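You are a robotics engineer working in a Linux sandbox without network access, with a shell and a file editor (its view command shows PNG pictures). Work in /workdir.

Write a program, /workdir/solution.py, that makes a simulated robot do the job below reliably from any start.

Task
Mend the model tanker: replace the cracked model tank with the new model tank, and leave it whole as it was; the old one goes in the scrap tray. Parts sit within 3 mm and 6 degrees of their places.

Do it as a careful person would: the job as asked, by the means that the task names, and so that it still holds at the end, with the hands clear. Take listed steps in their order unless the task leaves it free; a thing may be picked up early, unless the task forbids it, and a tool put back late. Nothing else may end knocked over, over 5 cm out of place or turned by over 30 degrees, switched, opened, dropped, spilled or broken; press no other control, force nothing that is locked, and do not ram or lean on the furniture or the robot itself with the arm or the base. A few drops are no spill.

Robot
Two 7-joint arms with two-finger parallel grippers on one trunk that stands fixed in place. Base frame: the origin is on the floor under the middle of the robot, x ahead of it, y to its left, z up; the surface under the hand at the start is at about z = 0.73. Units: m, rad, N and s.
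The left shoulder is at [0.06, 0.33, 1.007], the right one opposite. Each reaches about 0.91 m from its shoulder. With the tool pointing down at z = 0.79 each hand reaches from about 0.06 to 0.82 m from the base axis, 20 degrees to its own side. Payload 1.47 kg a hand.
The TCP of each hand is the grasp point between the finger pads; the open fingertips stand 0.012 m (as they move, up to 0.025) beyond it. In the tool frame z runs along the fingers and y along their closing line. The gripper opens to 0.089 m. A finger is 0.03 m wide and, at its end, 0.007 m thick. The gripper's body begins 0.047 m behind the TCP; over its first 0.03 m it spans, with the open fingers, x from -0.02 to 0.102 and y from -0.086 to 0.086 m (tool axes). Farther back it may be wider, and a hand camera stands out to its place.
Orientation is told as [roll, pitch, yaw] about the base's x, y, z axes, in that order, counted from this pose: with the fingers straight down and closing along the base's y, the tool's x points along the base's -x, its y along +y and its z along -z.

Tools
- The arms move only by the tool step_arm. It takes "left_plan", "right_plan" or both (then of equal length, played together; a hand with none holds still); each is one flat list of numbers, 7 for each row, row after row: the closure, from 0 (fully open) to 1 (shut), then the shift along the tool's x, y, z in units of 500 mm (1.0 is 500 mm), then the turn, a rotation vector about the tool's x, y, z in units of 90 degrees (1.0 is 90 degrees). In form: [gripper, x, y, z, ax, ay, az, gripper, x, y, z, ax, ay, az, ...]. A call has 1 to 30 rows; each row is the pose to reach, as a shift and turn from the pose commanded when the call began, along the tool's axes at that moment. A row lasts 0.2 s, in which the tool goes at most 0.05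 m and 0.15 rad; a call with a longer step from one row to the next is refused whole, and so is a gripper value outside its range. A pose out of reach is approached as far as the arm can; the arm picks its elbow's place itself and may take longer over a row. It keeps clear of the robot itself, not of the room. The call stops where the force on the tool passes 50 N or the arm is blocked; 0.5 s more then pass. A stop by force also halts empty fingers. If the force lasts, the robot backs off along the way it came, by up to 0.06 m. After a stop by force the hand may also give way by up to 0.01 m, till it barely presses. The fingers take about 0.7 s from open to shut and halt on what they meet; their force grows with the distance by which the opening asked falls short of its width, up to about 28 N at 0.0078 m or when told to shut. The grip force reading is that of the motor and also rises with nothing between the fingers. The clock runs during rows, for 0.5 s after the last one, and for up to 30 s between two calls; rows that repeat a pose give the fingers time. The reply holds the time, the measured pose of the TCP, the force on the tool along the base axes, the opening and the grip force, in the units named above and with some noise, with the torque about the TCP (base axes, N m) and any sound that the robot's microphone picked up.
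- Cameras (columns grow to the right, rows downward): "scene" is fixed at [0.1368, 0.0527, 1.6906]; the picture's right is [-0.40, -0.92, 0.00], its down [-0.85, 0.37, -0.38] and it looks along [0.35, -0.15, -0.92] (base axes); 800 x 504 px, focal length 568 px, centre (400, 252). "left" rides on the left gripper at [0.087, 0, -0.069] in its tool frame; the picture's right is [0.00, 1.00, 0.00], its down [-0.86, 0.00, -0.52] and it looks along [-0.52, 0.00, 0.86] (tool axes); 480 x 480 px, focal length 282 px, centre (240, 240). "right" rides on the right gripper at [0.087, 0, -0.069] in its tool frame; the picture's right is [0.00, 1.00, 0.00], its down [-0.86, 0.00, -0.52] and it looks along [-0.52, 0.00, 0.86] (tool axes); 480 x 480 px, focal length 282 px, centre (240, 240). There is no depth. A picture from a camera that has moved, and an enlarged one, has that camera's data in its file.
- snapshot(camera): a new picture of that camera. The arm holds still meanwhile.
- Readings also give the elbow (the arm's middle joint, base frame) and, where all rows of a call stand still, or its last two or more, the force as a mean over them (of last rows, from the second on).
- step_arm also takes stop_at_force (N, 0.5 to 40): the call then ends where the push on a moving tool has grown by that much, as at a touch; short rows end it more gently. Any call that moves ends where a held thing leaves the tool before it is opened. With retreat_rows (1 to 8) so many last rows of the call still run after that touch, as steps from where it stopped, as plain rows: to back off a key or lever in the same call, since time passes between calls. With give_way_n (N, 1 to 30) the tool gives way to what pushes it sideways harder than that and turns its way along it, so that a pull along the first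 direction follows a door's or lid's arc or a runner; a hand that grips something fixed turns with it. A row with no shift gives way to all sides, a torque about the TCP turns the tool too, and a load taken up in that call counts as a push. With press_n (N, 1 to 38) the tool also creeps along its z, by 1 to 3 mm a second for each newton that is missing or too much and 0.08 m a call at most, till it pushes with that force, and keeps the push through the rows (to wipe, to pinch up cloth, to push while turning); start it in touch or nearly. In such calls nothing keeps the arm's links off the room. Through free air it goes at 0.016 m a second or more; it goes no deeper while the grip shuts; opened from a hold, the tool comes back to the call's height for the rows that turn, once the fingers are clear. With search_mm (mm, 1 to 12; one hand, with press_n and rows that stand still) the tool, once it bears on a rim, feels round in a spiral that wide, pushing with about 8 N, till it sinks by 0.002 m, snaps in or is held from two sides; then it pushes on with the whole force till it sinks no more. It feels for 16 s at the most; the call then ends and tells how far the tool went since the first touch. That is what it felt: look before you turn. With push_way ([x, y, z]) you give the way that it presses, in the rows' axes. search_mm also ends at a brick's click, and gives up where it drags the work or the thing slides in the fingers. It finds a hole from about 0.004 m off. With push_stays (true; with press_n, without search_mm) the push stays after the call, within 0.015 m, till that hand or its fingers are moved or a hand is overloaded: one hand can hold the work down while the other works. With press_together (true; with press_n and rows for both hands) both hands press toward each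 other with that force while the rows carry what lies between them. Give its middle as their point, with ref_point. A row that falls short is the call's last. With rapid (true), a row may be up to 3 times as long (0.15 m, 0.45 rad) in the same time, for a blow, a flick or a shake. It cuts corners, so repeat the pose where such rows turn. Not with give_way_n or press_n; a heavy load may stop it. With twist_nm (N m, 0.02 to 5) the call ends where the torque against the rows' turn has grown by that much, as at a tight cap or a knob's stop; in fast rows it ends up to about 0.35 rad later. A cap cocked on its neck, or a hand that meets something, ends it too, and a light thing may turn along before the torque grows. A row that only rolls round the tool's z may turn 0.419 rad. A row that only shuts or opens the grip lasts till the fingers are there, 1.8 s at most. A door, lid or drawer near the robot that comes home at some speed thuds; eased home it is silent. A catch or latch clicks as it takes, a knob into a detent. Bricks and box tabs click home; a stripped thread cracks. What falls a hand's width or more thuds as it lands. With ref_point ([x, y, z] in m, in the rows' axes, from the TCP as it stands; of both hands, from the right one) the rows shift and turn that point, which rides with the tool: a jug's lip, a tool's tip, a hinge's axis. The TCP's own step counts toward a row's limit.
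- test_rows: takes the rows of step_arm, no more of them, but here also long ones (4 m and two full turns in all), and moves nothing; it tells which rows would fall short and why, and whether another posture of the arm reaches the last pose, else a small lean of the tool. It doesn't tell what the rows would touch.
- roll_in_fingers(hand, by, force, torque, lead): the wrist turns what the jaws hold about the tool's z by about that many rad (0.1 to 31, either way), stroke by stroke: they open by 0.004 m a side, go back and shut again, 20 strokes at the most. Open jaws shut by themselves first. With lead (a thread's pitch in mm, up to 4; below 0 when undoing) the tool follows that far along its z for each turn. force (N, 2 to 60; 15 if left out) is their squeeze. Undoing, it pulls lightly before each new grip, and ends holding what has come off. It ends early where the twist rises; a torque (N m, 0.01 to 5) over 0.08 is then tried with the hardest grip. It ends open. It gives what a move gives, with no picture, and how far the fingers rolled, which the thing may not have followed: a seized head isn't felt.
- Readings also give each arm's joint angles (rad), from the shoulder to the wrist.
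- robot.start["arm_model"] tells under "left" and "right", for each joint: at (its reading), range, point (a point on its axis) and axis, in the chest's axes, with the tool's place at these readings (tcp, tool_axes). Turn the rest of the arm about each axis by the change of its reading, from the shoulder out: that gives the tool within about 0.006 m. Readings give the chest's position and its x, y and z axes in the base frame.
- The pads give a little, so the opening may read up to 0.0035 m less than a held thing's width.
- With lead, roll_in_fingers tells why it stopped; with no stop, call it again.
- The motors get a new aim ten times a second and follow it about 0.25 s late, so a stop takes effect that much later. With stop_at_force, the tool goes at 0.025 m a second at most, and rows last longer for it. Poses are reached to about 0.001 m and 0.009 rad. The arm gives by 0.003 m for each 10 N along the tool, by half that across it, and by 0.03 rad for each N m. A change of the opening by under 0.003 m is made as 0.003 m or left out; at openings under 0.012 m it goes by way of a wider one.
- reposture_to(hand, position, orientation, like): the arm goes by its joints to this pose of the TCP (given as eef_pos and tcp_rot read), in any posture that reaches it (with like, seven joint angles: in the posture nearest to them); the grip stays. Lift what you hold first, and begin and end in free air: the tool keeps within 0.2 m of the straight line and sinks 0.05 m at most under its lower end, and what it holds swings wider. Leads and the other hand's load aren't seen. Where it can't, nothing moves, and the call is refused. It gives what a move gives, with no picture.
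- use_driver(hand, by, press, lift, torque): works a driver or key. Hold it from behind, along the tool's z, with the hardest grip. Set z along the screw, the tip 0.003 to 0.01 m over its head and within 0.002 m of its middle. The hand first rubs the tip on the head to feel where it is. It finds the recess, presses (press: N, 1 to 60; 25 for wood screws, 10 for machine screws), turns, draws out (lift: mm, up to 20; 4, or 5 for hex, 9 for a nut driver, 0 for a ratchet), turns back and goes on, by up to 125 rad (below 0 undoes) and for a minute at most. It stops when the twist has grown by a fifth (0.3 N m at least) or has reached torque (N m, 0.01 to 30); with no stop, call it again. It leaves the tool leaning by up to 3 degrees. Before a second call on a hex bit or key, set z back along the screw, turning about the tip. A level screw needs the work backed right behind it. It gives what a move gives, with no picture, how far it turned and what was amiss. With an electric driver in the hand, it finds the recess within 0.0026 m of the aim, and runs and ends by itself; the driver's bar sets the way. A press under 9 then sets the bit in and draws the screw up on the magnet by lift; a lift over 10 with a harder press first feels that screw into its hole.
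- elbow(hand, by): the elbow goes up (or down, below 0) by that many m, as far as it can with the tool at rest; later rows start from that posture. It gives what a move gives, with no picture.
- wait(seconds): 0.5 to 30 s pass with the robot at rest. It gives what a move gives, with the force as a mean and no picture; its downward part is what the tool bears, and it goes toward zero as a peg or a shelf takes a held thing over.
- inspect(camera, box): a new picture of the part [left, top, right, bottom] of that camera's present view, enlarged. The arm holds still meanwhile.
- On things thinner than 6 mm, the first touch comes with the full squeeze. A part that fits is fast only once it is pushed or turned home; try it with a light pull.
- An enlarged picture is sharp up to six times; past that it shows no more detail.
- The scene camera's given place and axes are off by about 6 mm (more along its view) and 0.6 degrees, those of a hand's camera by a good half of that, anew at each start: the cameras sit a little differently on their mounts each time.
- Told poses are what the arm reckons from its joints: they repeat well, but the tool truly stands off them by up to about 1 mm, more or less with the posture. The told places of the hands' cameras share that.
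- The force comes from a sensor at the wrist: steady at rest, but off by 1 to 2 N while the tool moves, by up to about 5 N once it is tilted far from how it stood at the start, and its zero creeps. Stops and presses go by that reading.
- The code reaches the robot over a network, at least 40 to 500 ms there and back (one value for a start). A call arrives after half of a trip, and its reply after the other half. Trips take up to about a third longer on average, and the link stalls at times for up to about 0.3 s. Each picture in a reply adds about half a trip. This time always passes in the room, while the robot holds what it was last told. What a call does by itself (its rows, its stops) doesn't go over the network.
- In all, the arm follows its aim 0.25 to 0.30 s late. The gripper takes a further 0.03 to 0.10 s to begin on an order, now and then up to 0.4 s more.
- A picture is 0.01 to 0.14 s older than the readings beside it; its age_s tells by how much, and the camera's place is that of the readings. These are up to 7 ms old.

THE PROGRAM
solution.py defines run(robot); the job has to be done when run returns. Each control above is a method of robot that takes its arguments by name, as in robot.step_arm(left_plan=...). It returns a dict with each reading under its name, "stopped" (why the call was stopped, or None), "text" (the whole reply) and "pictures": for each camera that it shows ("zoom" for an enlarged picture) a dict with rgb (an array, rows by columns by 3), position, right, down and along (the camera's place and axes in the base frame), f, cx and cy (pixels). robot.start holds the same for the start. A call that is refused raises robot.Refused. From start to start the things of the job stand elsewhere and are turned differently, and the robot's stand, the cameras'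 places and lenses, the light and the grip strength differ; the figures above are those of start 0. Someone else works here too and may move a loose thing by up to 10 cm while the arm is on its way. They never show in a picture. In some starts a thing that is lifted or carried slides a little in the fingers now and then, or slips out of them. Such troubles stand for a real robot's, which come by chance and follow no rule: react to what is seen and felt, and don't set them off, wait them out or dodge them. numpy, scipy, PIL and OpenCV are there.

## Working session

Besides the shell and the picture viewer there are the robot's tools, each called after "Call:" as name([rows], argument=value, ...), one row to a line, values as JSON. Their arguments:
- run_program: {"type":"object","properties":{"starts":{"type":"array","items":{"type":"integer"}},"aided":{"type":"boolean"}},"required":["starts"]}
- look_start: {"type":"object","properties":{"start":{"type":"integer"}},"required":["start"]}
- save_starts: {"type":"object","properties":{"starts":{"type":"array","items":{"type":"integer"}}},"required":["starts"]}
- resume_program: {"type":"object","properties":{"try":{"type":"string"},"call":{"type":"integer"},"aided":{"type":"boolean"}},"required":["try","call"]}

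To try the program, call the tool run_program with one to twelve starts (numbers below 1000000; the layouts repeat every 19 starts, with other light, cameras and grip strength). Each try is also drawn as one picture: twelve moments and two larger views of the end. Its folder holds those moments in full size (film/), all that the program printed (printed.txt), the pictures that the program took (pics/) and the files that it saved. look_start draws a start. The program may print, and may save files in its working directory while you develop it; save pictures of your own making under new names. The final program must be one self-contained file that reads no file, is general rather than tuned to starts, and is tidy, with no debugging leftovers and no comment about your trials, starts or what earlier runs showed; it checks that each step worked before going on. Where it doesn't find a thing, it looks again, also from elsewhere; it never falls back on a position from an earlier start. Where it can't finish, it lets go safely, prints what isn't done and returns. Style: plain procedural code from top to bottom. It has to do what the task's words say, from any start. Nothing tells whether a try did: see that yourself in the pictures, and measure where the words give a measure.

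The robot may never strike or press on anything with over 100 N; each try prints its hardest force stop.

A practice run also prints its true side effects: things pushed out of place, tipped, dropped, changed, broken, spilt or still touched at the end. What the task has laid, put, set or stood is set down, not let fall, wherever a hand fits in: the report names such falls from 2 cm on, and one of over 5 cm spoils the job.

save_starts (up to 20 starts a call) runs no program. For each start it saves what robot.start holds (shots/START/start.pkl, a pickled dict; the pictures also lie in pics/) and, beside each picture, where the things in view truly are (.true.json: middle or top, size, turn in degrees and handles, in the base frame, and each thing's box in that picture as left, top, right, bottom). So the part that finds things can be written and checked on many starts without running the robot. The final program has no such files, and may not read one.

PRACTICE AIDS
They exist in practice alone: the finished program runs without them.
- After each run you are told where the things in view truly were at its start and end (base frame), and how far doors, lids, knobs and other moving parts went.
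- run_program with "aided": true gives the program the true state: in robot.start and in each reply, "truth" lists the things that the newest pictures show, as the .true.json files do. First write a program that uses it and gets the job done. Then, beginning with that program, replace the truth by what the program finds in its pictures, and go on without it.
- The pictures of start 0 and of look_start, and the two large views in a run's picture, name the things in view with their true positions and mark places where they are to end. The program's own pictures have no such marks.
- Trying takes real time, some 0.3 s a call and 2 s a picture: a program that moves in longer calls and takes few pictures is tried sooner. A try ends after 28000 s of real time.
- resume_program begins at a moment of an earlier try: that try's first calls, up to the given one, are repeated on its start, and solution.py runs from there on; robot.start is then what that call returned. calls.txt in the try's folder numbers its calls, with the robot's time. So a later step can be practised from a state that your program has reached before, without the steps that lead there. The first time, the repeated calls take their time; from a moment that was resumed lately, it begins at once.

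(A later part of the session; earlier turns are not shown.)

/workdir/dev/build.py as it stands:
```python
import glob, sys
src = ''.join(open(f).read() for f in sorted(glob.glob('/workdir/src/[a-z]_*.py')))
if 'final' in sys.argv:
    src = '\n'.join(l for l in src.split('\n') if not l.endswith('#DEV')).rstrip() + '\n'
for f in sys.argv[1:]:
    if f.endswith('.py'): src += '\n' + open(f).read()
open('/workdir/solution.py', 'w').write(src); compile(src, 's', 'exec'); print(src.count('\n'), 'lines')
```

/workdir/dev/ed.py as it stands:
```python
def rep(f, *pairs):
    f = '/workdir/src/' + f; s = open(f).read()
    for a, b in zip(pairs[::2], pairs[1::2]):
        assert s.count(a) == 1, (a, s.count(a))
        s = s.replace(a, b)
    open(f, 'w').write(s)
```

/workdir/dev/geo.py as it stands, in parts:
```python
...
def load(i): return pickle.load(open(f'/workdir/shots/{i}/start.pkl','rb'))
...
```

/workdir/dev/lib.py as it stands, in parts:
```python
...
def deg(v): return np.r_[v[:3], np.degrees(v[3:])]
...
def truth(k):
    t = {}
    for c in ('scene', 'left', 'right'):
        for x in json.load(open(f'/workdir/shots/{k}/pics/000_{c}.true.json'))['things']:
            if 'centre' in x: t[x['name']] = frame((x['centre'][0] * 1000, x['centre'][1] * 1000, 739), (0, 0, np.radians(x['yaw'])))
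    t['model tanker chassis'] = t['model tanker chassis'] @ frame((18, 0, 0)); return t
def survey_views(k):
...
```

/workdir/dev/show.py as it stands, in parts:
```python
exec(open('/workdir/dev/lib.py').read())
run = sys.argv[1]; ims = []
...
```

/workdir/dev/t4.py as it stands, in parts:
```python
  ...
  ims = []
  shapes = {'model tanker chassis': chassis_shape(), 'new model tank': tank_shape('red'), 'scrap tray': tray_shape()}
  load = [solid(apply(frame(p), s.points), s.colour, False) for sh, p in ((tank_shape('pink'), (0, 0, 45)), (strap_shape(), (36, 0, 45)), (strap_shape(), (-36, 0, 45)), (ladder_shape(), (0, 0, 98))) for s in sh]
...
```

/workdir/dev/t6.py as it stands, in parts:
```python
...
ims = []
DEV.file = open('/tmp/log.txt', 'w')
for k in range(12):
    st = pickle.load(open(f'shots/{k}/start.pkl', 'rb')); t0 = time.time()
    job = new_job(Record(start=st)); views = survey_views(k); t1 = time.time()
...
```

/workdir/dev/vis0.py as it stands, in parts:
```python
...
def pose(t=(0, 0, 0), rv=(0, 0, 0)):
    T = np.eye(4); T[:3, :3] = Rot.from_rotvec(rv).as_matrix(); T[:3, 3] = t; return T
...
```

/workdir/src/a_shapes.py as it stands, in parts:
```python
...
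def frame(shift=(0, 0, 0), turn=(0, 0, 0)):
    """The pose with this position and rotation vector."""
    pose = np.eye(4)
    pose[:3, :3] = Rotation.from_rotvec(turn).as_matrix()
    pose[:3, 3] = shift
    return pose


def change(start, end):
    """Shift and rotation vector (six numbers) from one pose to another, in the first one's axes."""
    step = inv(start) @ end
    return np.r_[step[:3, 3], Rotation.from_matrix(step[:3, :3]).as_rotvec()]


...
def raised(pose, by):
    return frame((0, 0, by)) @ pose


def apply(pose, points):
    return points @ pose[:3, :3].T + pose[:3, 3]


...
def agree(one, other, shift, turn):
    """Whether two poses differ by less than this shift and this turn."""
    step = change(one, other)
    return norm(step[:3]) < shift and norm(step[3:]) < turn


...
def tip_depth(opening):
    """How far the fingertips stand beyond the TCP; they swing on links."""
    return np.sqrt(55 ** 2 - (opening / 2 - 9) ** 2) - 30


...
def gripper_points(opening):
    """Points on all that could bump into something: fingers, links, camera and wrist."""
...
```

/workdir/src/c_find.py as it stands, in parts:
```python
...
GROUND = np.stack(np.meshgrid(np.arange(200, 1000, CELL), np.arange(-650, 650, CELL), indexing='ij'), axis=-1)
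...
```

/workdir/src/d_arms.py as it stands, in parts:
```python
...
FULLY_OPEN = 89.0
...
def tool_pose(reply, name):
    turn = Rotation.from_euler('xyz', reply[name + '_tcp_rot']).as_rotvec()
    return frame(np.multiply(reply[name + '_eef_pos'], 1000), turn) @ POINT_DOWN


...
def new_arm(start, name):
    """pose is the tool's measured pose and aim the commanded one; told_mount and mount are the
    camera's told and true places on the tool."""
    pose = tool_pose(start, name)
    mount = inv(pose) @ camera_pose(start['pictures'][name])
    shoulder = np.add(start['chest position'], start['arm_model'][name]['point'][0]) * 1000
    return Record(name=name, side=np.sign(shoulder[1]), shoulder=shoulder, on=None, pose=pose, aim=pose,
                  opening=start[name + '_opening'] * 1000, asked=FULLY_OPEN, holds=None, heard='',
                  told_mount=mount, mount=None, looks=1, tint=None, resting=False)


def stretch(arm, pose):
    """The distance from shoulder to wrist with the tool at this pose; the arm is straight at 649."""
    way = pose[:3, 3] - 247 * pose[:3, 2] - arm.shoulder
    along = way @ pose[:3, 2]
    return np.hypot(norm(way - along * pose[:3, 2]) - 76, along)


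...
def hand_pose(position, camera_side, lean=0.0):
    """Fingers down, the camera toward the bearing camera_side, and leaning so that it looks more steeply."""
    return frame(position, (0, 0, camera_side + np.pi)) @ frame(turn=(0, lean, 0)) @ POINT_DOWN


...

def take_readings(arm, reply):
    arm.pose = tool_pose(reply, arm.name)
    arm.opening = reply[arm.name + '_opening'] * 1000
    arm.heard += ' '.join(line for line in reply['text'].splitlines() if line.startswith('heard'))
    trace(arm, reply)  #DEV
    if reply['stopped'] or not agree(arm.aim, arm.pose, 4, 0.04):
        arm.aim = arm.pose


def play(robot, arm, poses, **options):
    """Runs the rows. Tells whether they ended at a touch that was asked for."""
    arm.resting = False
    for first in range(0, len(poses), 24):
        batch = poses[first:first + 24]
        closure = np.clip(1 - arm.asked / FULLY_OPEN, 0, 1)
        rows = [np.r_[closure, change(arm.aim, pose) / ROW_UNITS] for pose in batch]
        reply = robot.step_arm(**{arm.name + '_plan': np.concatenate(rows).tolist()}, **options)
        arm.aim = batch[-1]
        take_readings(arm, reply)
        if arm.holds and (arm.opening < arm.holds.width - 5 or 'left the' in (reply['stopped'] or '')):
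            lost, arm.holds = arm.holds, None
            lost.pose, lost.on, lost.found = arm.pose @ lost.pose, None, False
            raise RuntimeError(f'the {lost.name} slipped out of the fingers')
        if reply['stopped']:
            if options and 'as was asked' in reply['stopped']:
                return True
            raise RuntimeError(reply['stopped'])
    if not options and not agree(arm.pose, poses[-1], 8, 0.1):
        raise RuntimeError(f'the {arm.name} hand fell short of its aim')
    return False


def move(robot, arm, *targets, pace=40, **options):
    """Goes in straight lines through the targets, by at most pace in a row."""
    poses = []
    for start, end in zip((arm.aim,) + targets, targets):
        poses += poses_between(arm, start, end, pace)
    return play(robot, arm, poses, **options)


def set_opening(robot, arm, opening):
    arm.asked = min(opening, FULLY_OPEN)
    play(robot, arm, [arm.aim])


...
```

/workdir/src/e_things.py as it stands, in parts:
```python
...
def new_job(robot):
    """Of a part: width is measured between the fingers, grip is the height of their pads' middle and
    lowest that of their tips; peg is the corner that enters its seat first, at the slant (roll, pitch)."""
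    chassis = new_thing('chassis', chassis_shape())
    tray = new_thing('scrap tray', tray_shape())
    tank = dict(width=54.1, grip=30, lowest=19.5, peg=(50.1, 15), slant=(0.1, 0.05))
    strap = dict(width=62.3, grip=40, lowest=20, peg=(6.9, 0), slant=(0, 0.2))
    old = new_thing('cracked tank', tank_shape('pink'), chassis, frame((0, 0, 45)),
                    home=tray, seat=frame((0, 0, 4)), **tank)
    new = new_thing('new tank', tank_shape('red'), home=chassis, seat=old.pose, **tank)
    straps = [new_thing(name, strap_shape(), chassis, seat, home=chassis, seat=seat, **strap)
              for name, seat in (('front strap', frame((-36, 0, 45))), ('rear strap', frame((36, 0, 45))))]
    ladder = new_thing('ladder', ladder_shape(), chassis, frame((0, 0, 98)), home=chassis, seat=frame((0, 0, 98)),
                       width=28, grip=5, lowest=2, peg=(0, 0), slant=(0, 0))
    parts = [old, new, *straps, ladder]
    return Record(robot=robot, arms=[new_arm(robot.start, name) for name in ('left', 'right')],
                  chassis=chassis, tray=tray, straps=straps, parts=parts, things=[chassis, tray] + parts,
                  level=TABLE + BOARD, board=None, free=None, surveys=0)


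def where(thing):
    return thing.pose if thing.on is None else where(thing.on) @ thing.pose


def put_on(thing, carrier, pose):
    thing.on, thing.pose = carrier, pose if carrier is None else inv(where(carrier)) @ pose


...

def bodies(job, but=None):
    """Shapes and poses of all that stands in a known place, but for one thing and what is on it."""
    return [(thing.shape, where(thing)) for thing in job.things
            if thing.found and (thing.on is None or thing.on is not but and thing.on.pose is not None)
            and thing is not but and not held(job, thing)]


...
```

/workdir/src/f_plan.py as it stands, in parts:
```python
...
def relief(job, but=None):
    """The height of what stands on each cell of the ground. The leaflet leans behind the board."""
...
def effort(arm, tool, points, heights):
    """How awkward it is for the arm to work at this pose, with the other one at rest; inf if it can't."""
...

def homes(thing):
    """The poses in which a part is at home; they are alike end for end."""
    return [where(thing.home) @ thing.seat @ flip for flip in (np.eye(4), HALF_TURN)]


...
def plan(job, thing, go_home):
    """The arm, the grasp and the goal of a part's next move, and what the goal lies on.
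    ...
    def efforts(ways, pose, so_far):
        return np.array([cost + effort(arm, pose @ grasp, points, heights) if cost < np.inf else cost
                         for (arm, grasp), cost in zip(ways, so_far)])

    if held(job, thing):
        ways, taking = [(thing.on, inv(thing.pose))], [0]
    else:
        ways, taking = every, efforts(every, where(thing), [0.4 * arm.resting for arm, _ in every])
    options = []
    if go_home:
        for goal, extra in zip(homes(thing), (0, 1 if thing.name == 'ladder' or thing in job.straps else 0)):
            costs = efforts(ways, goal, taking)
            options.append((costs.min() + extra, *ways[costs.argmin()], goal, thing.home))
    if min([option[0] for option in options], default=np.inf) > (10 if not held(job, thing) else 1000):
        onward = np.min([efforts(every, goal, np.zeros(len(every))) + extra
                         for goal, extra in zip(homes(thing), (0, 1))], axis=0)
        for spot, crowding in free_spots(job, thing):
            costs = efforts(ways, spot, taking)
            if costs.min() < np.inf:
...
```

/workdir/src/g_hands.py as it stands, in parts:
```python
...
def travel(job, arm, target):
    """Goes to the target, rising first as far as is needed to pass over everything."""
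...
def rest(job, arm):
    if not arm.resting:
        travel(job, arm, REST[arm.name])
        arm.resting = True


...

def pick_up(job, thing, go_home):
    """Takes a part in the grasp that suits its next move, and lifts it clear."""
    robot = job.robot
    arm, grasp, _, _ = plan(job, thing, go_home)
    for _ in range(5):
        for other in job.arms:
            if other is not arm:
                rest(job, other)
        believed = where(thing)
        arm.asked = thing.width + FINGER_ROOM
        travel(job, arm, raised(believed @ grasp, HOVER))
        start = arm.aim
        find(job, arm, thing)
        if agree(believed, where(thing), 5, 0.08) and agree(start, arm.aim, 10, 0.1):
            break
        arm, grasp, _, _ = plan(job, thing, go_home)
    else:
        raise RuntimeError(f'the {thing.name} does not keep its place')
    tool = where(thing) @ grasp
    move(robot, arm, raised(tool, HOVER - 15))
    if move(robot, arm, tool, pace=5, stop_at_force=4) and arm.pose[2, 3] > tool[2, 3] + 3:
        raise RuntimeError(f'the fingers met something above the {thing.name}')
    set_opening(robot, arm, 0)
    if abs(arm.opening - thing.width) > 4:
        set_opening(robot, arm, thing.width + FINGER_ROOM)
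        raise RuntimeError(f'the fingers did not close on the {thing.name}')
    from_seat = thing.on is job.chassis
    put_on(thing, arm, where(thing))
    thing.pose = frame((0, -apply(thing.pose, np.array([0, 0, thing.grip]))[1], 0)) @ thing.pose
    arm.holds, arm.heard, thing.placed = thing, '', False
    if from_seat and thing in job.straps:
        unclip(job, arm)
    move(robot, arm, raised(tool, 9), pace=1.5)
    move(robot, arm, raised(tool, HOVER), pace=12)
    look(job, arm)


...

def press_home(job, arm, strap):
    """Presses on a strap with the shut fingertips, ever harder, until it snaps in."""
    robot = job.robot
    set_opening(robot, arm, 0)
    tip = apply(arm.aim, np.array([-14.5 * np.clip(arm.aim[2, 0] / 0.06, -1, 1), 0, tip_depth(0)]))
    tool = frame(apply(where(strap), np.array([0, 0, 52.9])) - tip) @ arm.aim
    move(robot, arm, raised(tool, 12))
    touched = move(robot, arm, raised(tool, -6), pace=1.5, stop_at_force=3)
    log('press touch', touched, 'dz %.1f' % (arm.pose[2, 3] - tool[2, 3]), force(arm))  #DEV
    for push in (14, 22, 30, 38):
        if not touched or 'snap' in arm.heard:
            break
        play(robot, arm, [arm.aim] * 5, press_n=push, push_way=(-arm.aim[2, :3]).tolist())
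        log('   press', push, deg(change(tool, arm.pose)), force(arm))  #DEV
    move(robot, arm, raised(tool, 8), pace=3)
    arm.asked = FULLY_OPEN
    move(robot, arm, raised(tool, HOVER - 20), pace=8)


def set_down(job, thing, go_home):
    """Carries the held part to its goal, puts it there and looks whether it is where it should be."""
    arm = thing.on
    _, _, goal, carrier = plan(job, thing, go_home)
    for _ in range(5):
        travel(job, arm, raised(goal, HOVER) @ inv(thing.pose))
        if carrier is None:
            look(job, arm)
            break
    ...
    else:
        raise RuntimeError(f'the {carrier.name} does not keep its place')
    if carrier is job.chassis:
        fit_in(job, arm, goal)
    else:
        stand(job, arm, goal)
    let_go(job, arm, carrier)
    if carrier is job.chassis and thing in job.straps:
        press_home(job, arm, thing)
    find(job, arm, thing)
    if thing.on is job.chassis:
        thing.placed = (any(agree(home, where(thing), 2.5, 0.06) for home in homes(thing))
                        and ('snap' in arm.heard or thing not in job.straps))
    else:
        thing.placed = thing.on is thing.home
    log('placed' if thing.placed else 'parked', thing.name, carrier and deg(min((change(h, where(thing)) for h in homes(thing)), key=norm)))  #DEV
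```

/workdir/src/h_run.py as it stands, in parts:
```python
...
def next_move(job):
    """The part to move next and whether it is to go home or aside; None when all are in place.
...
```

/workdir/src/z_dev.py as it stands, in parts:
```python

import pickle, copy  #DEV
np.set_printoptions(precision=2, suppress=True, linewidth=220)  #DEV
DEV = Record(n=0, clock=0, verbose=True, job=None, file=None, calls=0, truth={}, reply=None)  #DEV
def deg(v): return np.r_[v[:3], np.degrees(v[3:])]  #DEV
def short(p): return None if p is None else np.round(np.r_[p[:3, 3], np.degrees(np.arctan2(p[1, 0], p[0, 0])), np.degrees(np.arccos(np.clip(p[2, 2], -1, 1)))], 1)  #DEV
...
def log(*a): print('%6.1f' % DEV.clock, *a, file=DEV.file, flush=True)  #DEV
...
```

```bash
cd /workdir; cat > /tmp/e.py <<'E'
exec(open('dev/ed.py').read())
rep('d_arms.py',
"""holds=None, heard='',
""", """holds=None, heard='',
                  force=np.zeros(3), """,
"""force=np.zeros(3),                   told_mount""", """force=np.zeros(3), told_mount""",
"""def take_readings(arm, reply):
    arm.pose = tool_pose(reply, arm.name)
""", """def has_reached(arm, target, slack):
    \"\"\"Whether the tool is at the target, but for some slack and for what the arm gives under its load.\"\"\"
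    slack += 0.6 * norm(arm.force)
    return agree(arm.pose, target, slack, slack / 90)


def take_readings(arm, reply):
    arm.pose = tool_pose(reply, arm.name)
    arm.force = np.array(reply[arm.name + '_wrist_force'])
""",
"""not agree(arm.aim, arm.pose, 4, 0.04):""", """not has_reached(arm, arm.aim, 4):""",
"""not agree(arm.pose, poses[-1], 8, 0.1):""", """not has_reached(arm, poses[-1], 8):""")
rep('f_plan.py',
"""def homes(thing):""", '''def fingertips_on(point, tool):
    """The tool, turned as it is, with the lowest edge of its shut fingertips on this point."""
    tip = apply(tool, np.array([-14.5 * np.clip(tool[2, 0] / 0.06, -1, 1), 0, tip_depth(0)]))
    return frame(point - tip) @ tool


def hold_down_pose(job, helper, pulling):
    """Where the helper can bear on the cab's roof or the rear locker, clear of the other hand at this pose."""
    chassis, heights, points = where(job.chassis), relief(job), gripper_points(0)
    other_hand = cKDTree(apply(pulling, gripper_points(70)))
    options = []
    for point, turn, lean in itertools.product(((-88, 0, 97.2), (78, 0, 85.4)), (-0.6, -0.3, 0, 0.3, 0.6), (0.4, 0.6)):
        outward = chassis[:2, 0] * np.sign(point[0])
        tool = fingertips_on(apply(chassis, np.array(point)),
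                             hand_pose((0, 0, 0), np.arctan2(outward[1], outward[0]) + turn, -lean))
        gap = min(other_hand.query(apply(raised(tool, up), points))[0].min() for up in (0, 30))
        if gap > 15:
            options.append((effort(helper, raised(tool, 10), points, heights) + abs(turn) + 300 / gap, tool))
    return min(options, key=lambda option: option[0], default=(np.inf, None))


def homes(thing):''',
"""    options = []
    if go_home:
""", """    if thing in job.straps and thing.on is job.chassis:
        taking += [min(hold_down_pose(job, other_arm(job, arm), where(thing) @ grasp)[0] / 10, 30) if cost < np.inf else 0
                   for (arm, grasp), cost in zip(ways, taking)]
    options = []
    if go_home:
""")
rep('e_things.py', """def bodies(job""", """def other_arm(job, arm):
    return next(other for other in job.arms if other is not arm)


def bodies(job""")
s = open('src/g_hands.py').read()
a, b = s.index('def press_home'), s.index('def set_down')
s = s[:a] + '''def press_home(job, arm, strap):
    """Presses on a strap with the shut fingertips, ever harder, until it snaps in."""
    tool = fingertips_on(apply(where(strap), np.array([0, 0, 52.9])), arm.aim)
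    zero = touch(job, arm, tool)
    for push in (12, 20, 26, 32, 37, 41, 44, 47):
        if 'snap' not in arm.heard:
            bear_down(job, arm, zero + (0, 0, push))
            log('   press', push, deg(change(tool, arm.pose)), force(arm))  #DEV
    lift_off(job, arm, tool)


''' + s[b:]
open('src/g_hands.py', 'w').write(s)
rep('g_hands.py',
"""def pick_up(job""", '''def touch(job, arm, tool):
    """Lowers the shut fingertips until they touch, at about this pose. Gives the force that is read in free air."""
    arm.asked = 0
    move(job.robot, arm, raised(tool, 30), pace=8)
    move(job.robot, arm, raised(tool, 10), pace=8)
    zero = arm.force
    touched = move(job.robot, arm, raised(tool, -6), pace=1.5, stop_at_force=3)
    log('touch', touched, 'dz %.1f' % (arm.pose[2, 3] - tool[2, 3]), force(arm))  #DEV
    if not touched:
        lift_off(job, arm, tool)
        raise RuntimeError('the fingertips found nothing to press on')
    return zero


def bear_down(job, arm, force):
    """Shifts the aim until the tool bears this force, so that it presses down and not sideways."""
    for _ in range(4):
        lack = force - arm.force
        if abs(lack[2]) > 1.5 or norm(lack[:2]) > 2.5:
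            play(job.robot, arm, [frame(np.clip(-lack * (0.25, 0.25, 0.3), -4, 4)) @ arm.aim] * 2)


def lift_off(job, arm, tool):
    move(job.robot, arm, tool, raised(tool, 8), pace=3)
    move(job.robot, arm, raised(tool, 35), pace=8)


def comes_free(job, arm, tool, zero, heights):
    """Draws the held strap up to these heights. If the chassis still hangs on it, it is let down again."""
    for height in heights:
        move(job.robot, arm, raised(tool, height), pace=1.5)
        log('   pull', height, force(arm), arm.heard)  #DEV
    if arm.force[2] > zero[2] - 2.5:
        return True
    move(job.robot, arm, tool, pace=1.5)
    return False


def unclip(job, arm, tool, zero):
    """Pulls the held strap out of its catch. If that lifts the chassis, the other hand holds it down."""
    if not FORCE_HOLD and comes_free(job, arm, tool, zero, [4.5]) and comes_free(job, arm, tool, zero, [9]):
        return
    helper = other_arm(job, arm)
    cost, brace = hold_down_pose(job, helper, tool)
    log('brace', cost, short(brace))  #DEV
    if cost == np.inf:
        raise RuntimeError('no hand can hold the chassis down')
    helper.asked = 0
    travel(job, helper, frame((0, 60 * helper.side, 50)) @ brace)
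    unloaded = touch(job, helper, brace)
    for push in (15, 35):
        bear_down(job, helper, unloaded + (0, 0, push))
        free = comes_free(job, arm, tool, zero, [4.5, 10])
        if free:
            break
    lift_off(job, helper, brace)
    move(job.robot, helper, frame((0, 60 * helper.side, 50)) @ brace)
    rest(job, helper)
    if not free:
        raise RuntimeError(f'the {arm.holds.name} does not come out of its catch')


def pick_up(job''',
"""        for other in job.arms:
            if other is not arm:
                rest(job, other)
""", """        rest(job, other_arm(job, arm))
""",
"""    set_opening(robot, arm, 0)
    if abs(""", """    zero = arm.force
    set_opening(robot, arm, 0)
    if abs(""",
"""        unclip(job, arm)
""", """        unclip(job, arm, tool, zero)
""",
"""        press_home(job, arm, thing)
""", """        press_home(job, arm, thing)
        arm.asked = FULLY_OPEN
        move(job.robot, arm, raised(arm.aim, 5))
""")
rep('z_dev.py', "import pickle, copy  #DEV\n", "import pickle, copy  #DEV\nFORCE_HOLD = False  #DEV\n")
E
python /tmp/e.py; grep -n "force=np" -B2 -A2 src/d_arms.py; sed -i 's/def bear_down(job, arm, force)/def bear_down(job, arm, load)/; s/lack = force - arm.force/lack = load - arm.force/; s/until the tool bears this force/until the tool bears this load/' src/g_hands.py
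cat > dev/t7.py <<'E'
exec(open('/workdir/dev/lib.py').read())
DEV.file = open('/tmp/log.txt', 'w')
for k in range(19):
    st = pickle.load(open(f'shots/{k}/start.pkl', 'rb')); t = truth(k)
    job = new_job(Record(start=st))
    for thing, n in ((job.chassis, 'model tanker chassis'), (job.tray, 'scrap tray'), (job.parts[1], 'new model tank')):
        thing.pose, thing.found = t[n], True
    b = [x for x in json.load(open(f'/workdir/shots/{k}/pics/000_scene.true.json'))['things'] if 'board' in x['name']][0]
    if k == 0: print(b)
    c = np.array(b.get('centre', b.get('top'))[:2]) * 1000
    job.board = (abs(GROUND - c) < (160, 390)).all(-1); job.free = job.board.copy()
    t0 = time.time(); out = []
    for _ in range(14):
        if not next_move(job): break
        part, home = next_move(job)
        try: arm, grasp, goal, carrier = plan(job, part, home)
        except RuntimeError as e: out.append('FAIL ' + str(e)); break
        o = f'{part.name[:3]}:{arm.name[0]}'
        if part in job.straps and part.on is job.chassis:
            cost, brace = hold_down_pose(job, other_arm(job, arm), where(part) @ grasp)
            o += f'[{cost:.0f} t{np.arccos(min(1, -grasp[2, 2])):.1f}' + ('' if brace is None else f' l{np.arccos(-brace[2,2]):.1f} s{stretch(other_arm(job, arm), brace):.0f}') + ']'
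        out.append(o)
        put_on(part, carrier, goal); part.placed = carrier is not None
        for a in job.arms: a.resting = a is not arm
    print(k, *out, '%.1f' % (time.time() - t0))
E
python dev/t7.py
```

```text
27-    return Record(name=name, side=np.sign(shoulder[1]), shoulder=shoulder, on=None, pose=pose, aim=pose,
28-                  opening=start[name + '_opening'] * 1000, asked=FULLY_OPEN, holds=None, heard='',
29:                  force=np.zeros(3), told_mount=mount, mount=None, looks=1, tint=None, resting=False)
30-
31-
{'name': 'tanker project board', 'centre': [0.501, -0.019, 0.739], 'size': [0.76, 0.32, 0.018], 'yaw': -91.0, 'tilt': 0, 'foot_top_z': [0.73, 0.748], 'box': [129, 145, 575, 435]}
0 lad:l rea:l[7 t0.0 l0.4 s559] fro:l[8 t0.0 l0.4 s334] cra:r new:l fro:l rea:l lad:l 2.5
1 lad:r rea:r[7 t0.0 l0.4 s573] fro:l[6 t0.2 l0.4 s531] cra:r new:l fro:r rea:r lad:r 2.2
2 lad:l rea:r[7 t0.0 l0.4 s483] fro:l[7 t0.0 l0.4 s486] cra:r new:l fro:l rea:l lad:l 2.7
3 lad:r rea:r[7 t0.0 l0.4 s376] fro:l[7 t0.0 l0.4 s344] cra:l new:l fro:l rea:r lad:r 3.4
4 lad:r rea:r[7 t0.0 l0.4 s396] fro:l[8 t0.0 l0.4 s331] cra:r new:r fro:l rea:l lad:r 2.2
5 lad:l rea:r[7 t0.0 l0.4 s357] fro:l[7 t0.0 l0.4 s434] cra:r new:r fro:l rea:l lad:l 2.4
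6 lad:r rea:r[9 t0.0 l0.6 s596] fro:r[22 t0.2 l0.6 s596] cra:r new:l new:r fro:r rea:r lad:r 1.1Traceback (most recent call last):
  File "/workdir/dev/t7.py", line 8, in <module>
    b = [x for x in json.load(open(f'/workdir/shots/{k}/pics/000_scene.true.json'))['things'] if 'board' in x['name']][0]
        ~~~~~~~~~~~~~~~~~~~~~~~~~~~~~~~~~~~~~~~~~~~~~~~~~~~~~~~~~~~~~~~~~~~~~~~~~~~~~~~~~~~~~~~~~~~~~~~~~~~~~~~~~~~~~~^^^
IndexError: list index out of range
```

```bash
cd /workdir; python - <<'E'
s = open('dev/t7.py').read()
s = s.replace("""[x for x in json.load(open(f'/workdir/shots/{k}/pics/000_scene.true.json'))['things'] if 'board' in x['name']][0]""", """([x for kk in (k, k + 19) for c in ('scene', 'left', 'right') for x in json.load(open(f'/workdir/shots/{kk}/pics/000_{c}.true.json'))['things'] if 'board' in x['name']] + [dict(centre=(t['scrap tray'][:2, 3] + t['new model tank'][:2, 3]) / 2000)])[0]""").replace("    if k == 0: print(b)\n", "")
open('dev/t7.py', 'w').write(s)
E
python dev/t7.py; python dev/build.py
```

```text
0 lad:l rea:l[7 t0.0 l0.4 s559] fro:l[8 t0.0 l0.4 s334] cra:r new:l fro:l rea:l lad:l 2.6
1 lad:r rea:r[7 t0.0 l0.4 s573] fro:l[6 t0.2 l0.4 s531] cra:r new:l fro:r rea:r lad:r 2.2
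2 lad:l rea:r[7 t0.0 l0.4 s483] fro:l[7 t0.0 l0.4 s486] cra:r new:l fro:l rea:l lad:l 2.7
3 lad:r rea:r[7 t0.0 l0.4 s376] fro:l[7 t0.0 l0.4 s344] cra:l new:l fro:l rea:r lad:r 3.3
4 lad:r rea:r[7 t0.0 l0.4 s396] fro:l[8 t0.0 l0.4 s331] cra:r new:r fro:l rea:l lad:r 2.1
5 lad:l rea:r[7 t0.0 l0.4 s357] fro:l[7 t0.0 l0.4 s434] cra:r new:r fro:l rea:l lad:l 2.2
6 lad:r rea:r[9 t0.0 l0.6 s596] fro:r[22 t0.2 l0.6 s596] cra:r new:l new:r fro:r rea:r lad:r 1.0
7 lad:r rea:r[7 t0.0 l0.4 s582] fro:r[20 t0.2 l0.6 s565] cra:r new:l fro:r rea:r lad:r 1.5
8 lad:r rea:r[7 t0.0 l0.4 s524] fro:r[20 t0.2 l0.6 s506] cra:r new:r fro:r rea:r lad:r 1.2
9 lad:r rea:r[7 t0.0 l0.4 s448] fro:l[7 t0.0 l0.4 s359] cra:r new:l fro:l rea:l lad:r 1.7
10 lad:l rea:r[7 t0.0 l0.4 s422] fro:r[10 t0.0 l0.4 s604] cra:r new:l fro:r rea:r lad:r 2.2
11 lad:l rea:r[7 t0.0 l0.4 s526] fro:l[7 t0.0 l0.4 s474] cra:r new:l fro:l rea:l lad:l 2.1
12 lad:r rea:r[9 t0.0 l0.6 s590] fro:r[22 t0.2 l0.6 s590] cra:r new:l new:r fro:r rea:r lad:r 1.0
13 lad:r rea:r[7 t0.0 l0.4 s449] fro:l[7 t0.0 l0.4 s425] cra:r new:l fro:l rea:l lad:r 1.7
14 lad:r rea:r[7 t0.0 l0.4 s472] fro:l[7 t0.0 l0.4 s570] cra:r new:l fro:l rea:r lad:r 1.6
15 lad:l rea:r[7 t0.0 l0.4 s526] fro:l[7 t0.0 l0.4 s443] cra:r new:l fro:l rea:l lad:l 1.6
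16 lad:l rea:l[7 t0.0 l0.4 s529] fro:l[7 t0.0 l0.4 s434] cra:r new:l fro:l rea:l lad:l 1.6
17 lad:r rea:r[7 t0.0 l0.4 s521] fro:l[6 t0.2 l0.4 s594] cra:r new:l fro:l rea:r lad:r 1.4
18 lad:r rea:r[7 t0.0 l0.4 s490] fro:l[7 t0.0 l0.4 s484] cra:r new:l fro:l rea:r lad:r 2.3
1255 lines
```

```bash
cd /workdir; cat > /tmp/e.py <<'E'
exec(open('dev/ed.py').read())
rep('f_plan.py',
"""    options = []
    for point, turn, lean in itertools.product(((-88, 0, 97.2), (78, 0, 85.4)), (-0.6, -0.3, 0, 0.3, 0.6), (0.4, 0.6)):
        outward = chassis[:2, 0] * np.sign(point[0])
        tool = fingertips_on(apply(chassis, np.array(point)),
                             hand_pose((0, 0, 0), np.arctan2(outward[1], outward[0]) + turn, -lean))
""", """    point = np.array((78, 0, 85.4) if chassis[1, 0] * helper.side > 0 else (-88, 0, 97.2))
    outward = np.arctan2(*chassis[1::-1, 0] * np.sign(point[0]))
    options = []
    for turn, lean in itertools.product((-0.6, -0.3, 0, 0.3, 0.6), (0.4, 0.6)):
        tool = fingertips_on(apply(chassis, point), hand_pose((0, 0, 0), outward + turn, -lean))
""")
rep('z_dev.py', "FORCE_HOLD = False", "FORCE_HOLD = True")
E
python /tmp/e.py; python dev/t7.py; python dev/build.py
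```

```text
0 lad:l rea:r[8 t0.0 l0.4 s315] fro:l[8 t0.0 l0.4 s334] cra:r new:l fro:l rea:r lad:r 2.3
1 lad:r rea:r[7 t0.0 l0.4 s573] fro:l[6 t0.2 l0.4 s531] cra:r new:l fro:r rea:r lad:r 2.1
2 lad:l rea:r[7 t0.0 l0.4 s483] fro:l[7 t0.0 l0.4 s486] cra:r new:l fro:l rea:l lad:l 2.5
3 lad:r rea:r[7 t0.0 l0.4 s376] fro:l[7 t0.0 l0.4 s344] cra:l new:l fro:l rea:r lad:r 3.0
4 lad:r rea:r[7 t0.0 l0.4 s396] fro:l[8 t0.0 l0.4 s331] cra:r new:r fro:l rea:l lad:r 1.9
5 lad:l rea:r[7 t0.0 l0.4 s357] fro:l[7 t0.0 l0.4 s434] cra:r new:r fro:l rea:l lad:l 2.1
6 lad:r rea:r[9 t0.0 l0.6 s596] fro:r[22 t0.2 l0.6 s596] cra:r new:l new:r fro:r rea:r lad:r 0.9
7 lad:r rea:r[7 t0.0 l0.4 s582] fro:r[20 t0.2 l0.6 s565] cra:r new:l fro:r rea:r lad:r 1.3
8 lad:r rea:r[7 t0.0 l0.4 s524] fro:r[20 t0.2 l0.6 s506] cra:r new:r fro:r rea:r lad:r 1.1
9 lad:r rea:r[7 t0.0 l0.4 s448] fro:l[7 t0.0 l0.4 s359] cra:r new:l fro:l rea:l lad:r 1.4
10 lad:l rea:r[7 t0.0 l0.4 s422] fro:l[7 t0.0 l0.4 s423] cra:r new:l fro:l rea:r lad:r 2.0
11 lad:l rea:r[7 t0.0 l0.4 s526] fro:l[7 t0.0 l0.4 s474] cra:r new:l fro:l rea:l lad:l 1.9
12 lad:r rea:r[9 t0.0 l0.6 s590] fro:r[22 t0.2 l0.6 s590] cra:r new:l new:r fro:r rea:r lad:r 1.0
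13 lad:r rea:r[7 t0.0 l0.4 s449] fro:l[7 t0.0 l0.4 s425] cra:r new:l fro:l rea:l lad:r 1.5
14 lad:r rea:r[7 t0.0 l0.4 s472] fro:l[7 t0.0 l0.4 s570] cra:r new:l fro:l rea:r lad:r 1.5
15 lad:l rea:r[7 t0.0 l0.4 s526] fro:l[7 t0.0 l0.4 s443] cra:r new:l fro:l rea:l lad:l 1.4
16 lad:l rea:r[7 t0.0 l0.4 s365] fro:l[7 t0.0 l0.4 s434] cra:r new:l fro:l rea:l lad:l 1.5
17 lad:r rea:r[7 t0.0 l0.4 s521] fro:l[6 t0.2 l0.4 s594] cra:r new:l fro:l rea:r lad:r 1.3
18 lad:r rea:r[7 t0.0 l0.4 s490] fro:l[7 t0.0 l0.4 s484] cra:r new:l fro:l rea:r lad:r 2.1
1255 lines
```

Call:
run_program(starts=[13,12], aided=true)

```text
start 13: the program ran to its end; ended at 823 s after 509 calls; force stops 0; side effects: none; picture: runs/016_start13/film.png
truly, at the start (base frame, m): model tanker chassis middle [0.542, -0.014, 0.79], turned -91.0 degrees; new model tank middle [0.52, 0.2, 0.765], turned 61.0 degrees; tanker ladder middle [0.542, -0.032, 0.842], turned -91.0 degrees; model tank strap middle [0.542, 0.004, 0.814], turned -91.0 degrees; model tank strap middle [0.542, -0.068, 0.814], turned -91.0 degrees; cracked model tank middle [0.542, -0.032, 0.81], turned -91.0 degrees; scrap tin top [0.51, -0.303, 0.743], turned -92.0 degrees; scrap tray middle [0.51, -0.303, 0.751], turned -92.0 degrees; tanker project board middle [0.53, -0.044, 0.739], turned -92.0 degrees
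truly, at the end (base frame, m): model tanker chassis middle [0.543, -0.016, 0.79], turned -91.0 degrees; new model tank middle [0.543, -0.033, 0.81], turned -91.0 degrees; tanker ladder middle [0.542, -0.034, 0.842], turned -91.0 degrees; model tank strap middle [0.543, 0.002, 0.814], turned -91.0 degrees; model tank strap middle [0.542, -0.07, 0.814], turned -91.0 degrees; cracked model tank middle [0.51, -0.304, 0.769], turned -92.0 degrees; scrap tin top [0.51, -0.304, 0.743], turned -92.0 degrees; scrap tray middle [0.51, -0.304, 0.751], turned -92.0 degrees; tanker project board middle [0.53, -0.044, 0.739], turned -92.0 degrees
Trouble: the left hand fell short of its aim
Trouble: the left hand fell short of its aim
Trouble: the left hand fell short of its aim
Trouble: the left hand fell short of its aim
Trouble: the left hand fell short of its aim
The tanker is mended.

start 12: the program ran to its end; ended at 825 s after 473 calls; force stops 0; side effects: none; picture: runs/016_start12/film.png
truly, at the start (base frame, m): model tanker chassis middle [0.715, -0.144, 0.79], turned -86.0 degrees; new model tank middle [0.741, 0.169, 0.766], turned -15.0 degrees; tanker ladder middle [0.716, -0.161, 0.842], turned -86.0 degrees; model tank strap middle [0.713, -0.126, 0.814], turned -86.0 degrees; model tank strap middle [0.719, -0.197, 0.814], turned -86.0 degrees; cracked model tank middle [0.716, -0.161, 0.81], turned -86.0 degrees; scrap tin top [0.692, -0.384, 0.743], turned -90.0 degrees; scrap tray middle [0.692, -0.384, 0.751], turned -90.0 degrees; tanker project board middle [0.703, -0.124, 0.739], turned -90.0 degrees
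truly, at the end (base frame, m): model tanker chassis middle [0.712, -0.146, 0.79], turned -87.0 degrees; new model tank middle [0.713, -0.164, 0.81], turned 93.0 degrees; tanker ladder middle [0.712, -0.163, 0.842], turned -87.0 degrees; model tank strap middle [0.711, -0.128, 0.814], turned -87.0 degrees; model tank strap middle [0.714, -0.2, 0.814], turned -87.0 degrees; cracked model tank middle [0.692, -0.386, 0.769], turned -90.0 degrees; scrap tin top [0.692, -0.384, 0.743], turned -90.0 degrees; scrap tray middle [0.692, -0.384, 0.751], turned -90.0 degrees; tanker project board middle [0.703, -0.124, 0.739], turned -90.0 degrees
Trouble: the right hand fell short of its aim
Trouble: the right hand fell short of its aim
Trouble: the right hand fell short of its aim
Trouble: the right hand fell short of its aim
The tanker is mended.
```

```bash
cd /workdir; for r in 016_start13 016_start12; do echo $r; grep -E "====|plan|TROUBLE|pull|brace|touch |press|placed|parked|down|stand|heard" runs/$r/log.txt | cut -c1-170 | grep -v " c[0-9]* .*touch *$"; done | head -150
```

```text
016_start13
  10.9 ==== ladder False
  10.9 plan ladder 7.1 right tilt 0.00 cam -1.0 to [ 632.  -194.   739.1  -90.4    0. ] None stretch [517, 516]
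  31.4 plan ladder 7.1 right tilt 0.00 cam -1.0 to [ 632.  -194.   739.1  -90.4    0. ] None stretch [539, 517]
  40.8 stand True dz -1.4
  43.4 parked ladder None
  43.4 ==== rear strap False
  43.4 plan rear strap 7.3 right tilt 0.00 cam 1.0 to [440.  -74.  739.1  -0.4   0. ] None stretch [491, 392]
  57.2 brace 6.742721771641026 [542.4  52.3 864.1  89.6 157.1]
  67.3 touch True dz 1.1 F [0.2, 0.1, 1.3]
  73.4    pull 4.5 F [3.6, 1.3, -7.1] 
  74.9       c44 right [541.7 -68.  843.2] off [ 0.1 -0.3  0.2] F [-0.3, -0.2, -0.1] open 62.4 elb -0.2158 ['heard: pop'] 
  74.9    pull 10 F [-0.3, -0.2, -0.1] heard: pop
  86.2 plan rear strap 6.6 right tilt 0.00 cam 1.0 to [440.  -74.  739.1  -0.4   0. ] None stretch [511, 392]
  96.3 stand True dz -1.0
  99.0 parked rear strap None
  99.0 ==== front strap False
  99.0 plan front strap 7.8 left tilt 0.00 cam -1.0 to [440.   70.  739.1  -0.4   0. ] None stretch [523, 394]
 112.9 brace 7.406077084599085 [ 540.1 -106.   852.3  -90.7  157.1]
 115.7       c65 right [ 540.9 -166.7  901.5] off [ 0.8 -0.7 -0.8] F [0.1, -0.8, 0.2] open 0.0 elb -0.297 ['heard: pop'] 
 121.8 touch True dz 0.8 F [0.0, -0.5, 0.3]
 127.8    pull 4.5 F [1.3, 0.2, -0.2] 
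 129.3    pull 10 F [0.2, -0.1, 0.1] 
 139.3 plan front strap 6.7 left tilt 0.00 cam -1.0 to [440.   70.  739.1  -0.7   0. ] None stretch [541, 394]
 155.0 stand True dz -0.8
 157.6 parked front strap None
 157.6 ==== cracked tank True
 157.6 plan cracked tank 0.4 right tilt 0.00 cam -1.0 to [ 510.8 -302.9  744.4   87.6    0. ] scrap tray stretch [505, 385]
 178.9 plan cracked tank 0.0 right tilt 0.00 cam -1.0 to [ 510.8 -302.9  744.4  -92.4    0. ] scrap tray stretch [525, 384]
 188.4 stand True dz 0.4
 191.3 placed cracked tank [-0.11 -0.2  -0.44  0.02 -0.17 -0.1 ]
 191.3 ==== new tank True
 191.3 plan new tank 0.4 left tilt 0.00 cam -1.0 to [542.1 -31.3 784.2 -90.7   0.1] chassis stretch [410, 541]
 210.0 plan new tank 0.0 left tilt 0.00 cam -1.0 to [542.1 -31.3 784.2 -90.7   0.1] chassis stretch [425, 541]
 232.2    down -0.7 F [-0.5, -1.1, 0.3]
 234.9 placed new tank [-0.35  0.42 -1.22  0.07  0.1  -0.02]
 234.9 ==== front strap True
 234.9 plan front strap 0.0 left tilt 0.00 cam -1.0 to [542.    4.3 783.8 -90.6   0. ] chassis stretch [394, 523]
 254.5 plan front strap 0.0 left tilt 0.01 cam -1.0 to [542.    4.3 783.8 -90.6   0. ] chassis stretch [411, 521]
 278.8    down 0.4 F [0.2, 0.3, 0.5]
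 286.7 touch True dz 1.3 F [0.3, 0.2, 0.9]
 291.3    press 12 [ 0.17  1.11 -0.77 -0.52 -0.11 -0.  ] F [0.0, 1.0, 9.7]
 295.8    press 20 [ 0.17  1.11 -0.37 -0.92 -0.34 -0.  ] F [-1.4, 1.3, 17.8]
 296.9       c165 left [542.6   2.9 861.2] off [ 1.8 -2.3 14.8] F [-4.6, 3.5, 22.0] open 0.0 elb 0.2831 ['heard: snap'] 
 300.3    press 26 [ 0.75 -1.    0.33 -1.2  -0.52  0.05] F [-0.6, 0.7, 23.0]
 303.4 TROUBLE the left hand fell short of its aim
 303.4 ==== front strap True
 303.4 plan front strap 0.8 left tilt 0.00 cam -1.0 to [542.3   4.7 784.2 -90.7   0.2] chassis stretch [525, 523]
 310.7 brace 7.371958936499297 [ 540.9 -106.1  852.3  -90.7  157.1]
 319.7 touch True dz 0.6 F [-0.2, 0.0, 1.0]
 325.8       c184 left [542.7   4.1 838.2] off [0.4 0.1 0.6] F [0.3, 0.1, -0.2] open 62.4 elb 0.28 ['heard: pop'] 
 325.8    pull 4.5 F [0.3, 0.1, -0.2] heard: pop
 327.3    pull 10 F [0.4, 0.0, -0.4] heard: pop
 337.4 plan front strap 0.0 left tilt 0.00 cam -1.0 to [542.2   4.  784.  -90.7   0.1] chassis stretch [543, 523]
 353.6    down 0.4 F [0.3, 0.2, 0.4]
 361.6 touch True dz 1.2 F [0.3, 0.0, 0.4]
 366.1    press 12 [-0.2   1.41 -0.71 -0.51 -0.17  0.11] F [-0.1, 1.0, 9.6]
 370.6    press 20 [ 0.21  1.41 -0.31 -0.86 -0.4   0.11] F [-0.9, 1.4, 18.9]
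 371.7       c217 left [543.1   3.1 861.1] off [ 2.1 -2.5 14.8] F [-3.7, 2.9, 21.8] open 0.0 elb 0.28 ['heard: snap'] 
 375.1    press 26 [ 0.5  -0.19  0.39 -1.09 -0.52  0.11] F [-0.7, 1.0, 23.4]
 378.3 TROUBLE the left hand fell short of its aim
 378.3 ==== front strap True
 378.3 plan front strap 0.8 left tilt 0.00 cam -1.0 to [542.6   4.8 784.1 -90.6   0.2] chassis stretch [524, 523]
 386.2       c227 left [542.5   4.2 832.7] off [ 0.1  0.1 -0.3] F [0.5, 0.0, 0.1] open 62.4 elb 0.2721 ['heard: pop'] 
 386.2 brace 7.395771559259787 [ 541.2 -105.9  852.2  -90.6  157.1]
 395.0 touch True dz 1.3 F [0.2, -0.3, 0.9]
 401.1    pull 4.5 F [1.0, 0.2, -0.5] 
 402.6    pull 10 F [0.6, 0.3, -0.4] 
 412.8 plan front strap 0.0 left tilt 0.00 cam -1.0 to [542.4   4.2 783.9 -90.6   0.1] chassis stretch [542, 523]
 429.0    down 2.3 F [1.0, -1.5, -0.6]
 437.7 touch True dz -0.6 F [0.0, 0.0, 0.6]
 442.2    press 12 [-0.17  1.71  0.7  -0.52 -0.23 -0.  ] F [-0.5, 0.7, 9.4]
 446.7    press 20 [-0.17  2.01  1.5  -0.8  -0.29 -0.  ] F [-0.8, 1.2, 17.8]
 447.9       c269 left [542.6   5.9 861.2] off [ 1.9 -1.8 15.2] F [-3.6, 2.4, 21.7] open 0.0 elb 0.273 ['heard: snap'] 
 451.3    press 26 [ 0.92  0.3   2.09 -1.2  -0.63 -0.01] F [-2.2, 1.6, 24.7]
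 454.3 TROUBLE the left hand fell short of its aim
 454.3 ==== front strap True
 454.3 plan front strap 0.7 left tilt 0.00 cam -1.0 to [542.9   4.1 783.9 -90.6   0.1] chassis stretch [522, 524]
 462.1 brace 7.410803022489306 [ 541.6 -105.5  852.4  -90.6  157.1]
 470.8 touch True dz 1.1 F [-0.2, 0.0, 0.9]
 476.9    pull 4.5 F [4.2, -2.5, -7.1] 
 478.4       c289 left [543.1   4.2 845.8] off [ 0.4 -0.3  0.3] F [0.2, 0.0, -0.4] open 62.4 elb 0.268 ['heard: pop'] 
 478.4    pull 10 F [0.2, 0.0, -0.4] heard: pop
 488.4 plan front strap 0.0 left tilt 0.01 cam -1.0 to [542.7   4.6 784.1 -90.6   0.1] chassis stretch [542, 524]
 504.1    down 0.3 F [0.1, 0.3, 0.8]
 511.9 touch True dz 1.0 F [0.0, -0.1, 0.2]
 516.4    press 12 [-0.03  2.07 -0.57 -0.4  -0.11 -0.11] F [-1.5, 1.1, 11.2]
 520.8    press 20 [ 0.77  1.77 -0.07 -0.86 -0.34 -0.12] F [-0.5, 1.0, 18.1]
 522.0       c321 left [543.7   3.4 860.9] off [ 2.9 -2.6 15. ] F [-3.7, 2.7, 21.1] open 0.0 elb 0.2689 ['heard: snap'] 
 525.3    press 26 [ 0.75 -0.13  0.34 -1.09 -0.52 -0.  ] F [-1.8, 1.1, 24.3]
 528.4 TROUBLE the left hand fell short of its aim
 528.4 ==== front strap True
 528.4 plan front strap 0.8 left tilt 0.00 cam -1.0 to [543.    5.1 784.3 -90.5   0.2] chassis stretch [524, 523]
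 535.9 brace 7.472340606104444 [ 541.8 -105.4  852.3  -90.6  157.1]
 544.6 touch True dz 1.1 F [0.1, 0.4, 0.4]
 550.7       c340 left [542.5   4.1 838.6] off [-0.4 -0.3  1.1] F [0.2, 0.0, -0.2] open 62.4 elb 0.262 ['heard: pop'] 
 550.7    pull 4.5 F [0.2, 0.0, -0.2] heard: pop
 552.2    pull 10 F [0.2, 0.0, -0.4] heard: pop
 562.1 plan front strap 0.0 left tilt 0.00 cam -1.0 to [542.9   4.7 784.1 -90.6   0.1] chassis stretch [544, 524]
 578.1    down 0.2 F [0.2, 0.5, 0.5]
 586.0 touch True dz 1.2 F [-0.1, 0.1, 0.6]
 590.5    press 12 [-0.44  1.58 -0.74 -0.4  -0.11 -0.  ] F [-1.1, 1.2, 9.6]
 595.0    press 20 [-1.05  0.99 -0.44 -0.8  -0.17 -0.  ] F [-2.1, 2.1, 19.3]
 596.2       c373 left [542.4   2.6 861.1] off [ 2.2 -2.6 14.6] F [-4.0, 2.3, 21.5] open 0.0 elb 0.2652 ['heard: snap'] 
 599.5    press 26 [ 0.35 -0.62  0.46 -1.09 -0.46 -0.  ] F [-2.2, 1.5, 24.6]
 605.2 placed front strap [ 0.07  0.05 -0.36  0.05  0.02  0.02]
 605.2 ==== rear strap True
 605.2 plan rear strap 0.0 left tilt 0.00 cam -1.0 to [542.1 -68.  783.9 -90.5   0.1] chassis stretch [486, 565]
 625.0 plan rear strap 0.0 left tilt 0.01 cam -1.0 to [542.1 -68.  783.9 -90.5   0.1] chassis stretch [499, 562]
 660.1    down 1.6 F [-0.4, -0.2, 0.6]
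 668.0 touch True dz 1.4 F [0.1, 0.0, 0.7]
 672.6    press 12 [-0.93  0.97 -0.65 -0.46 -0.17 -0.  ] F [-0.6, 1.3, 10.3]
 677.1    press 20 [-0.83  1.07 -0.35 -0.63 -0.4  -0.  ] F [-1.7, 1.6, 17.2]
 678.2       c418 left [541.7 -69.7 861.2] off [-1.2  0.2  1.6] F [-3.4, 2.7, 20.9] open 0.0 elb 0.223 ['heard: snap'] 
 681.6    press 26 [-0.04 -1.14  0.53 -1.03 -0.69 -0.01] F [-1.8, 0.6, 23.6]
 684.9 TROUBLE the left hand fell short of its aim
 684.9 ==== rear strap True
 684.9 plan rear strap 1.1 right tilt 0.00 cam 1.0 to [542.1 -68.9 783.1 -90.5   0. ] chassis stretch [491, 490]
 696.9       c429 right [542.2 -68.8 834.1] off [ 0.4 -0.4  0.7] F [0.6, 1.3, 2.7] open 62.4 elb -0.2562 ['heard: pop'] 
 696.9 brace 6.661921237070407 [542.9  51.9 863.6  89.5 157.1]
 703.2       c431 left [542.1  51.9 893.3] off [-0.8 -0.  -0.3] F [0.1, 0.0, 0.6] open 0.0 elb 0.291 ['heard: snap'] 
 706.9 touch True dz 1.4 F [0.1, -0.3, 1.1]
 712.9    pull 4.5 F [3.3, 1.8, -6.2] 
 714.4    pull 10 F [4.1, 5.2, -12.1] 
 722.9    pull 4.5 F [1.7, -0.5, -8.7] 
 725.2       c446 right [542.  -69.4 843.3] off [ 0.2 -1.  -0.1] F [0.2, 0.4, 0.2] open 62.4 elb -0.2581 ['heard: pop'] 
 725.2    pull 10 F [0.2, 0.4, 0.2] heard: pop
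 738.1 plan rear strap 0.0 right tilt 0.00 cam 1.0 to [541.8 -68.2 783.5 -90.5   0.1] chassis stretch [510, 492]
 754.7    down 0.9 F [0.0, 0.7, 1.1]
 762.2 touch True dz 1.0 F [-0.3, 0.4, 1.0]
 766.8    press 12 [-0.71 -1.4  -0.55  0.29 -0.11  0.11] F [-0.5, 0.0, 10.4]
 771.3    press 20 [-0.81 -1.2  -0.25  0.8  -0.23  0.12] F [-1.9, -0.5, 18.4]
 773.6       c479 right [542.3 -68.1 860.9] off [ 2.7  2.  15.7] F [-4.0, -1.6, 23.3] open 0.0 elb -0.26 ['heard: snap'] 
 775.8    press 26 [-0.39  0.3   0.85  0.98 -0.34  0.12] F [-2.9, -1.2, 25.1]
 781.7 placed rear strap [ 0.41  0.05  0.69 -0.04 -0.01  0.01]
 781.7 ==== ladder True
 781.7 plan ladder 0.0 right tilt 0.00 cam -1.0 to [542.3 -33.4 836.2 -90.6   0. ] chassis stretch [516, 517]
 799.8 plan ladder 0.0 right tilt 0.00 cam -1.0 to [542.3 -33.4 836.2 -90.6   0. ] chassis stretch [527, 518]
 815.1    down 0.5 F [-0.2, 0.1, 1.2]
 817.8 placed ladder [ 0.46 -0.45  0.37  0.26 -0.17 -0.17]
016_start12
  12.4 ==== ladder False
  12.4 plan ladder 9.2 right tilt 0.00 cam -1.0 to [ 608.  -170.   738.8  -85.5    0. ] None stretch [622, 499]
  33.5 plan ladder 8.1 right tilt 0.01 cam -1.0 to [ 608.  -170.   739.   -85.8    0. ] None stretch [642, 500]
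  43.0 stand True dz -1.7
  45.9 parked ladder None
  45.9 ==== rear strap False
  45.9 plan rear strap 9.0 right tilt 0.00 cam 1.0 to [608.   46.  739.    4.2   0. ] None stretch [610, 595]
  60.8 brace 8.892509676848908 [707.8 -72.9 863.1 111.4 145.6]
  72.3 touch True dz 0.7 F [-2.0, 1.1, 1.2]
```

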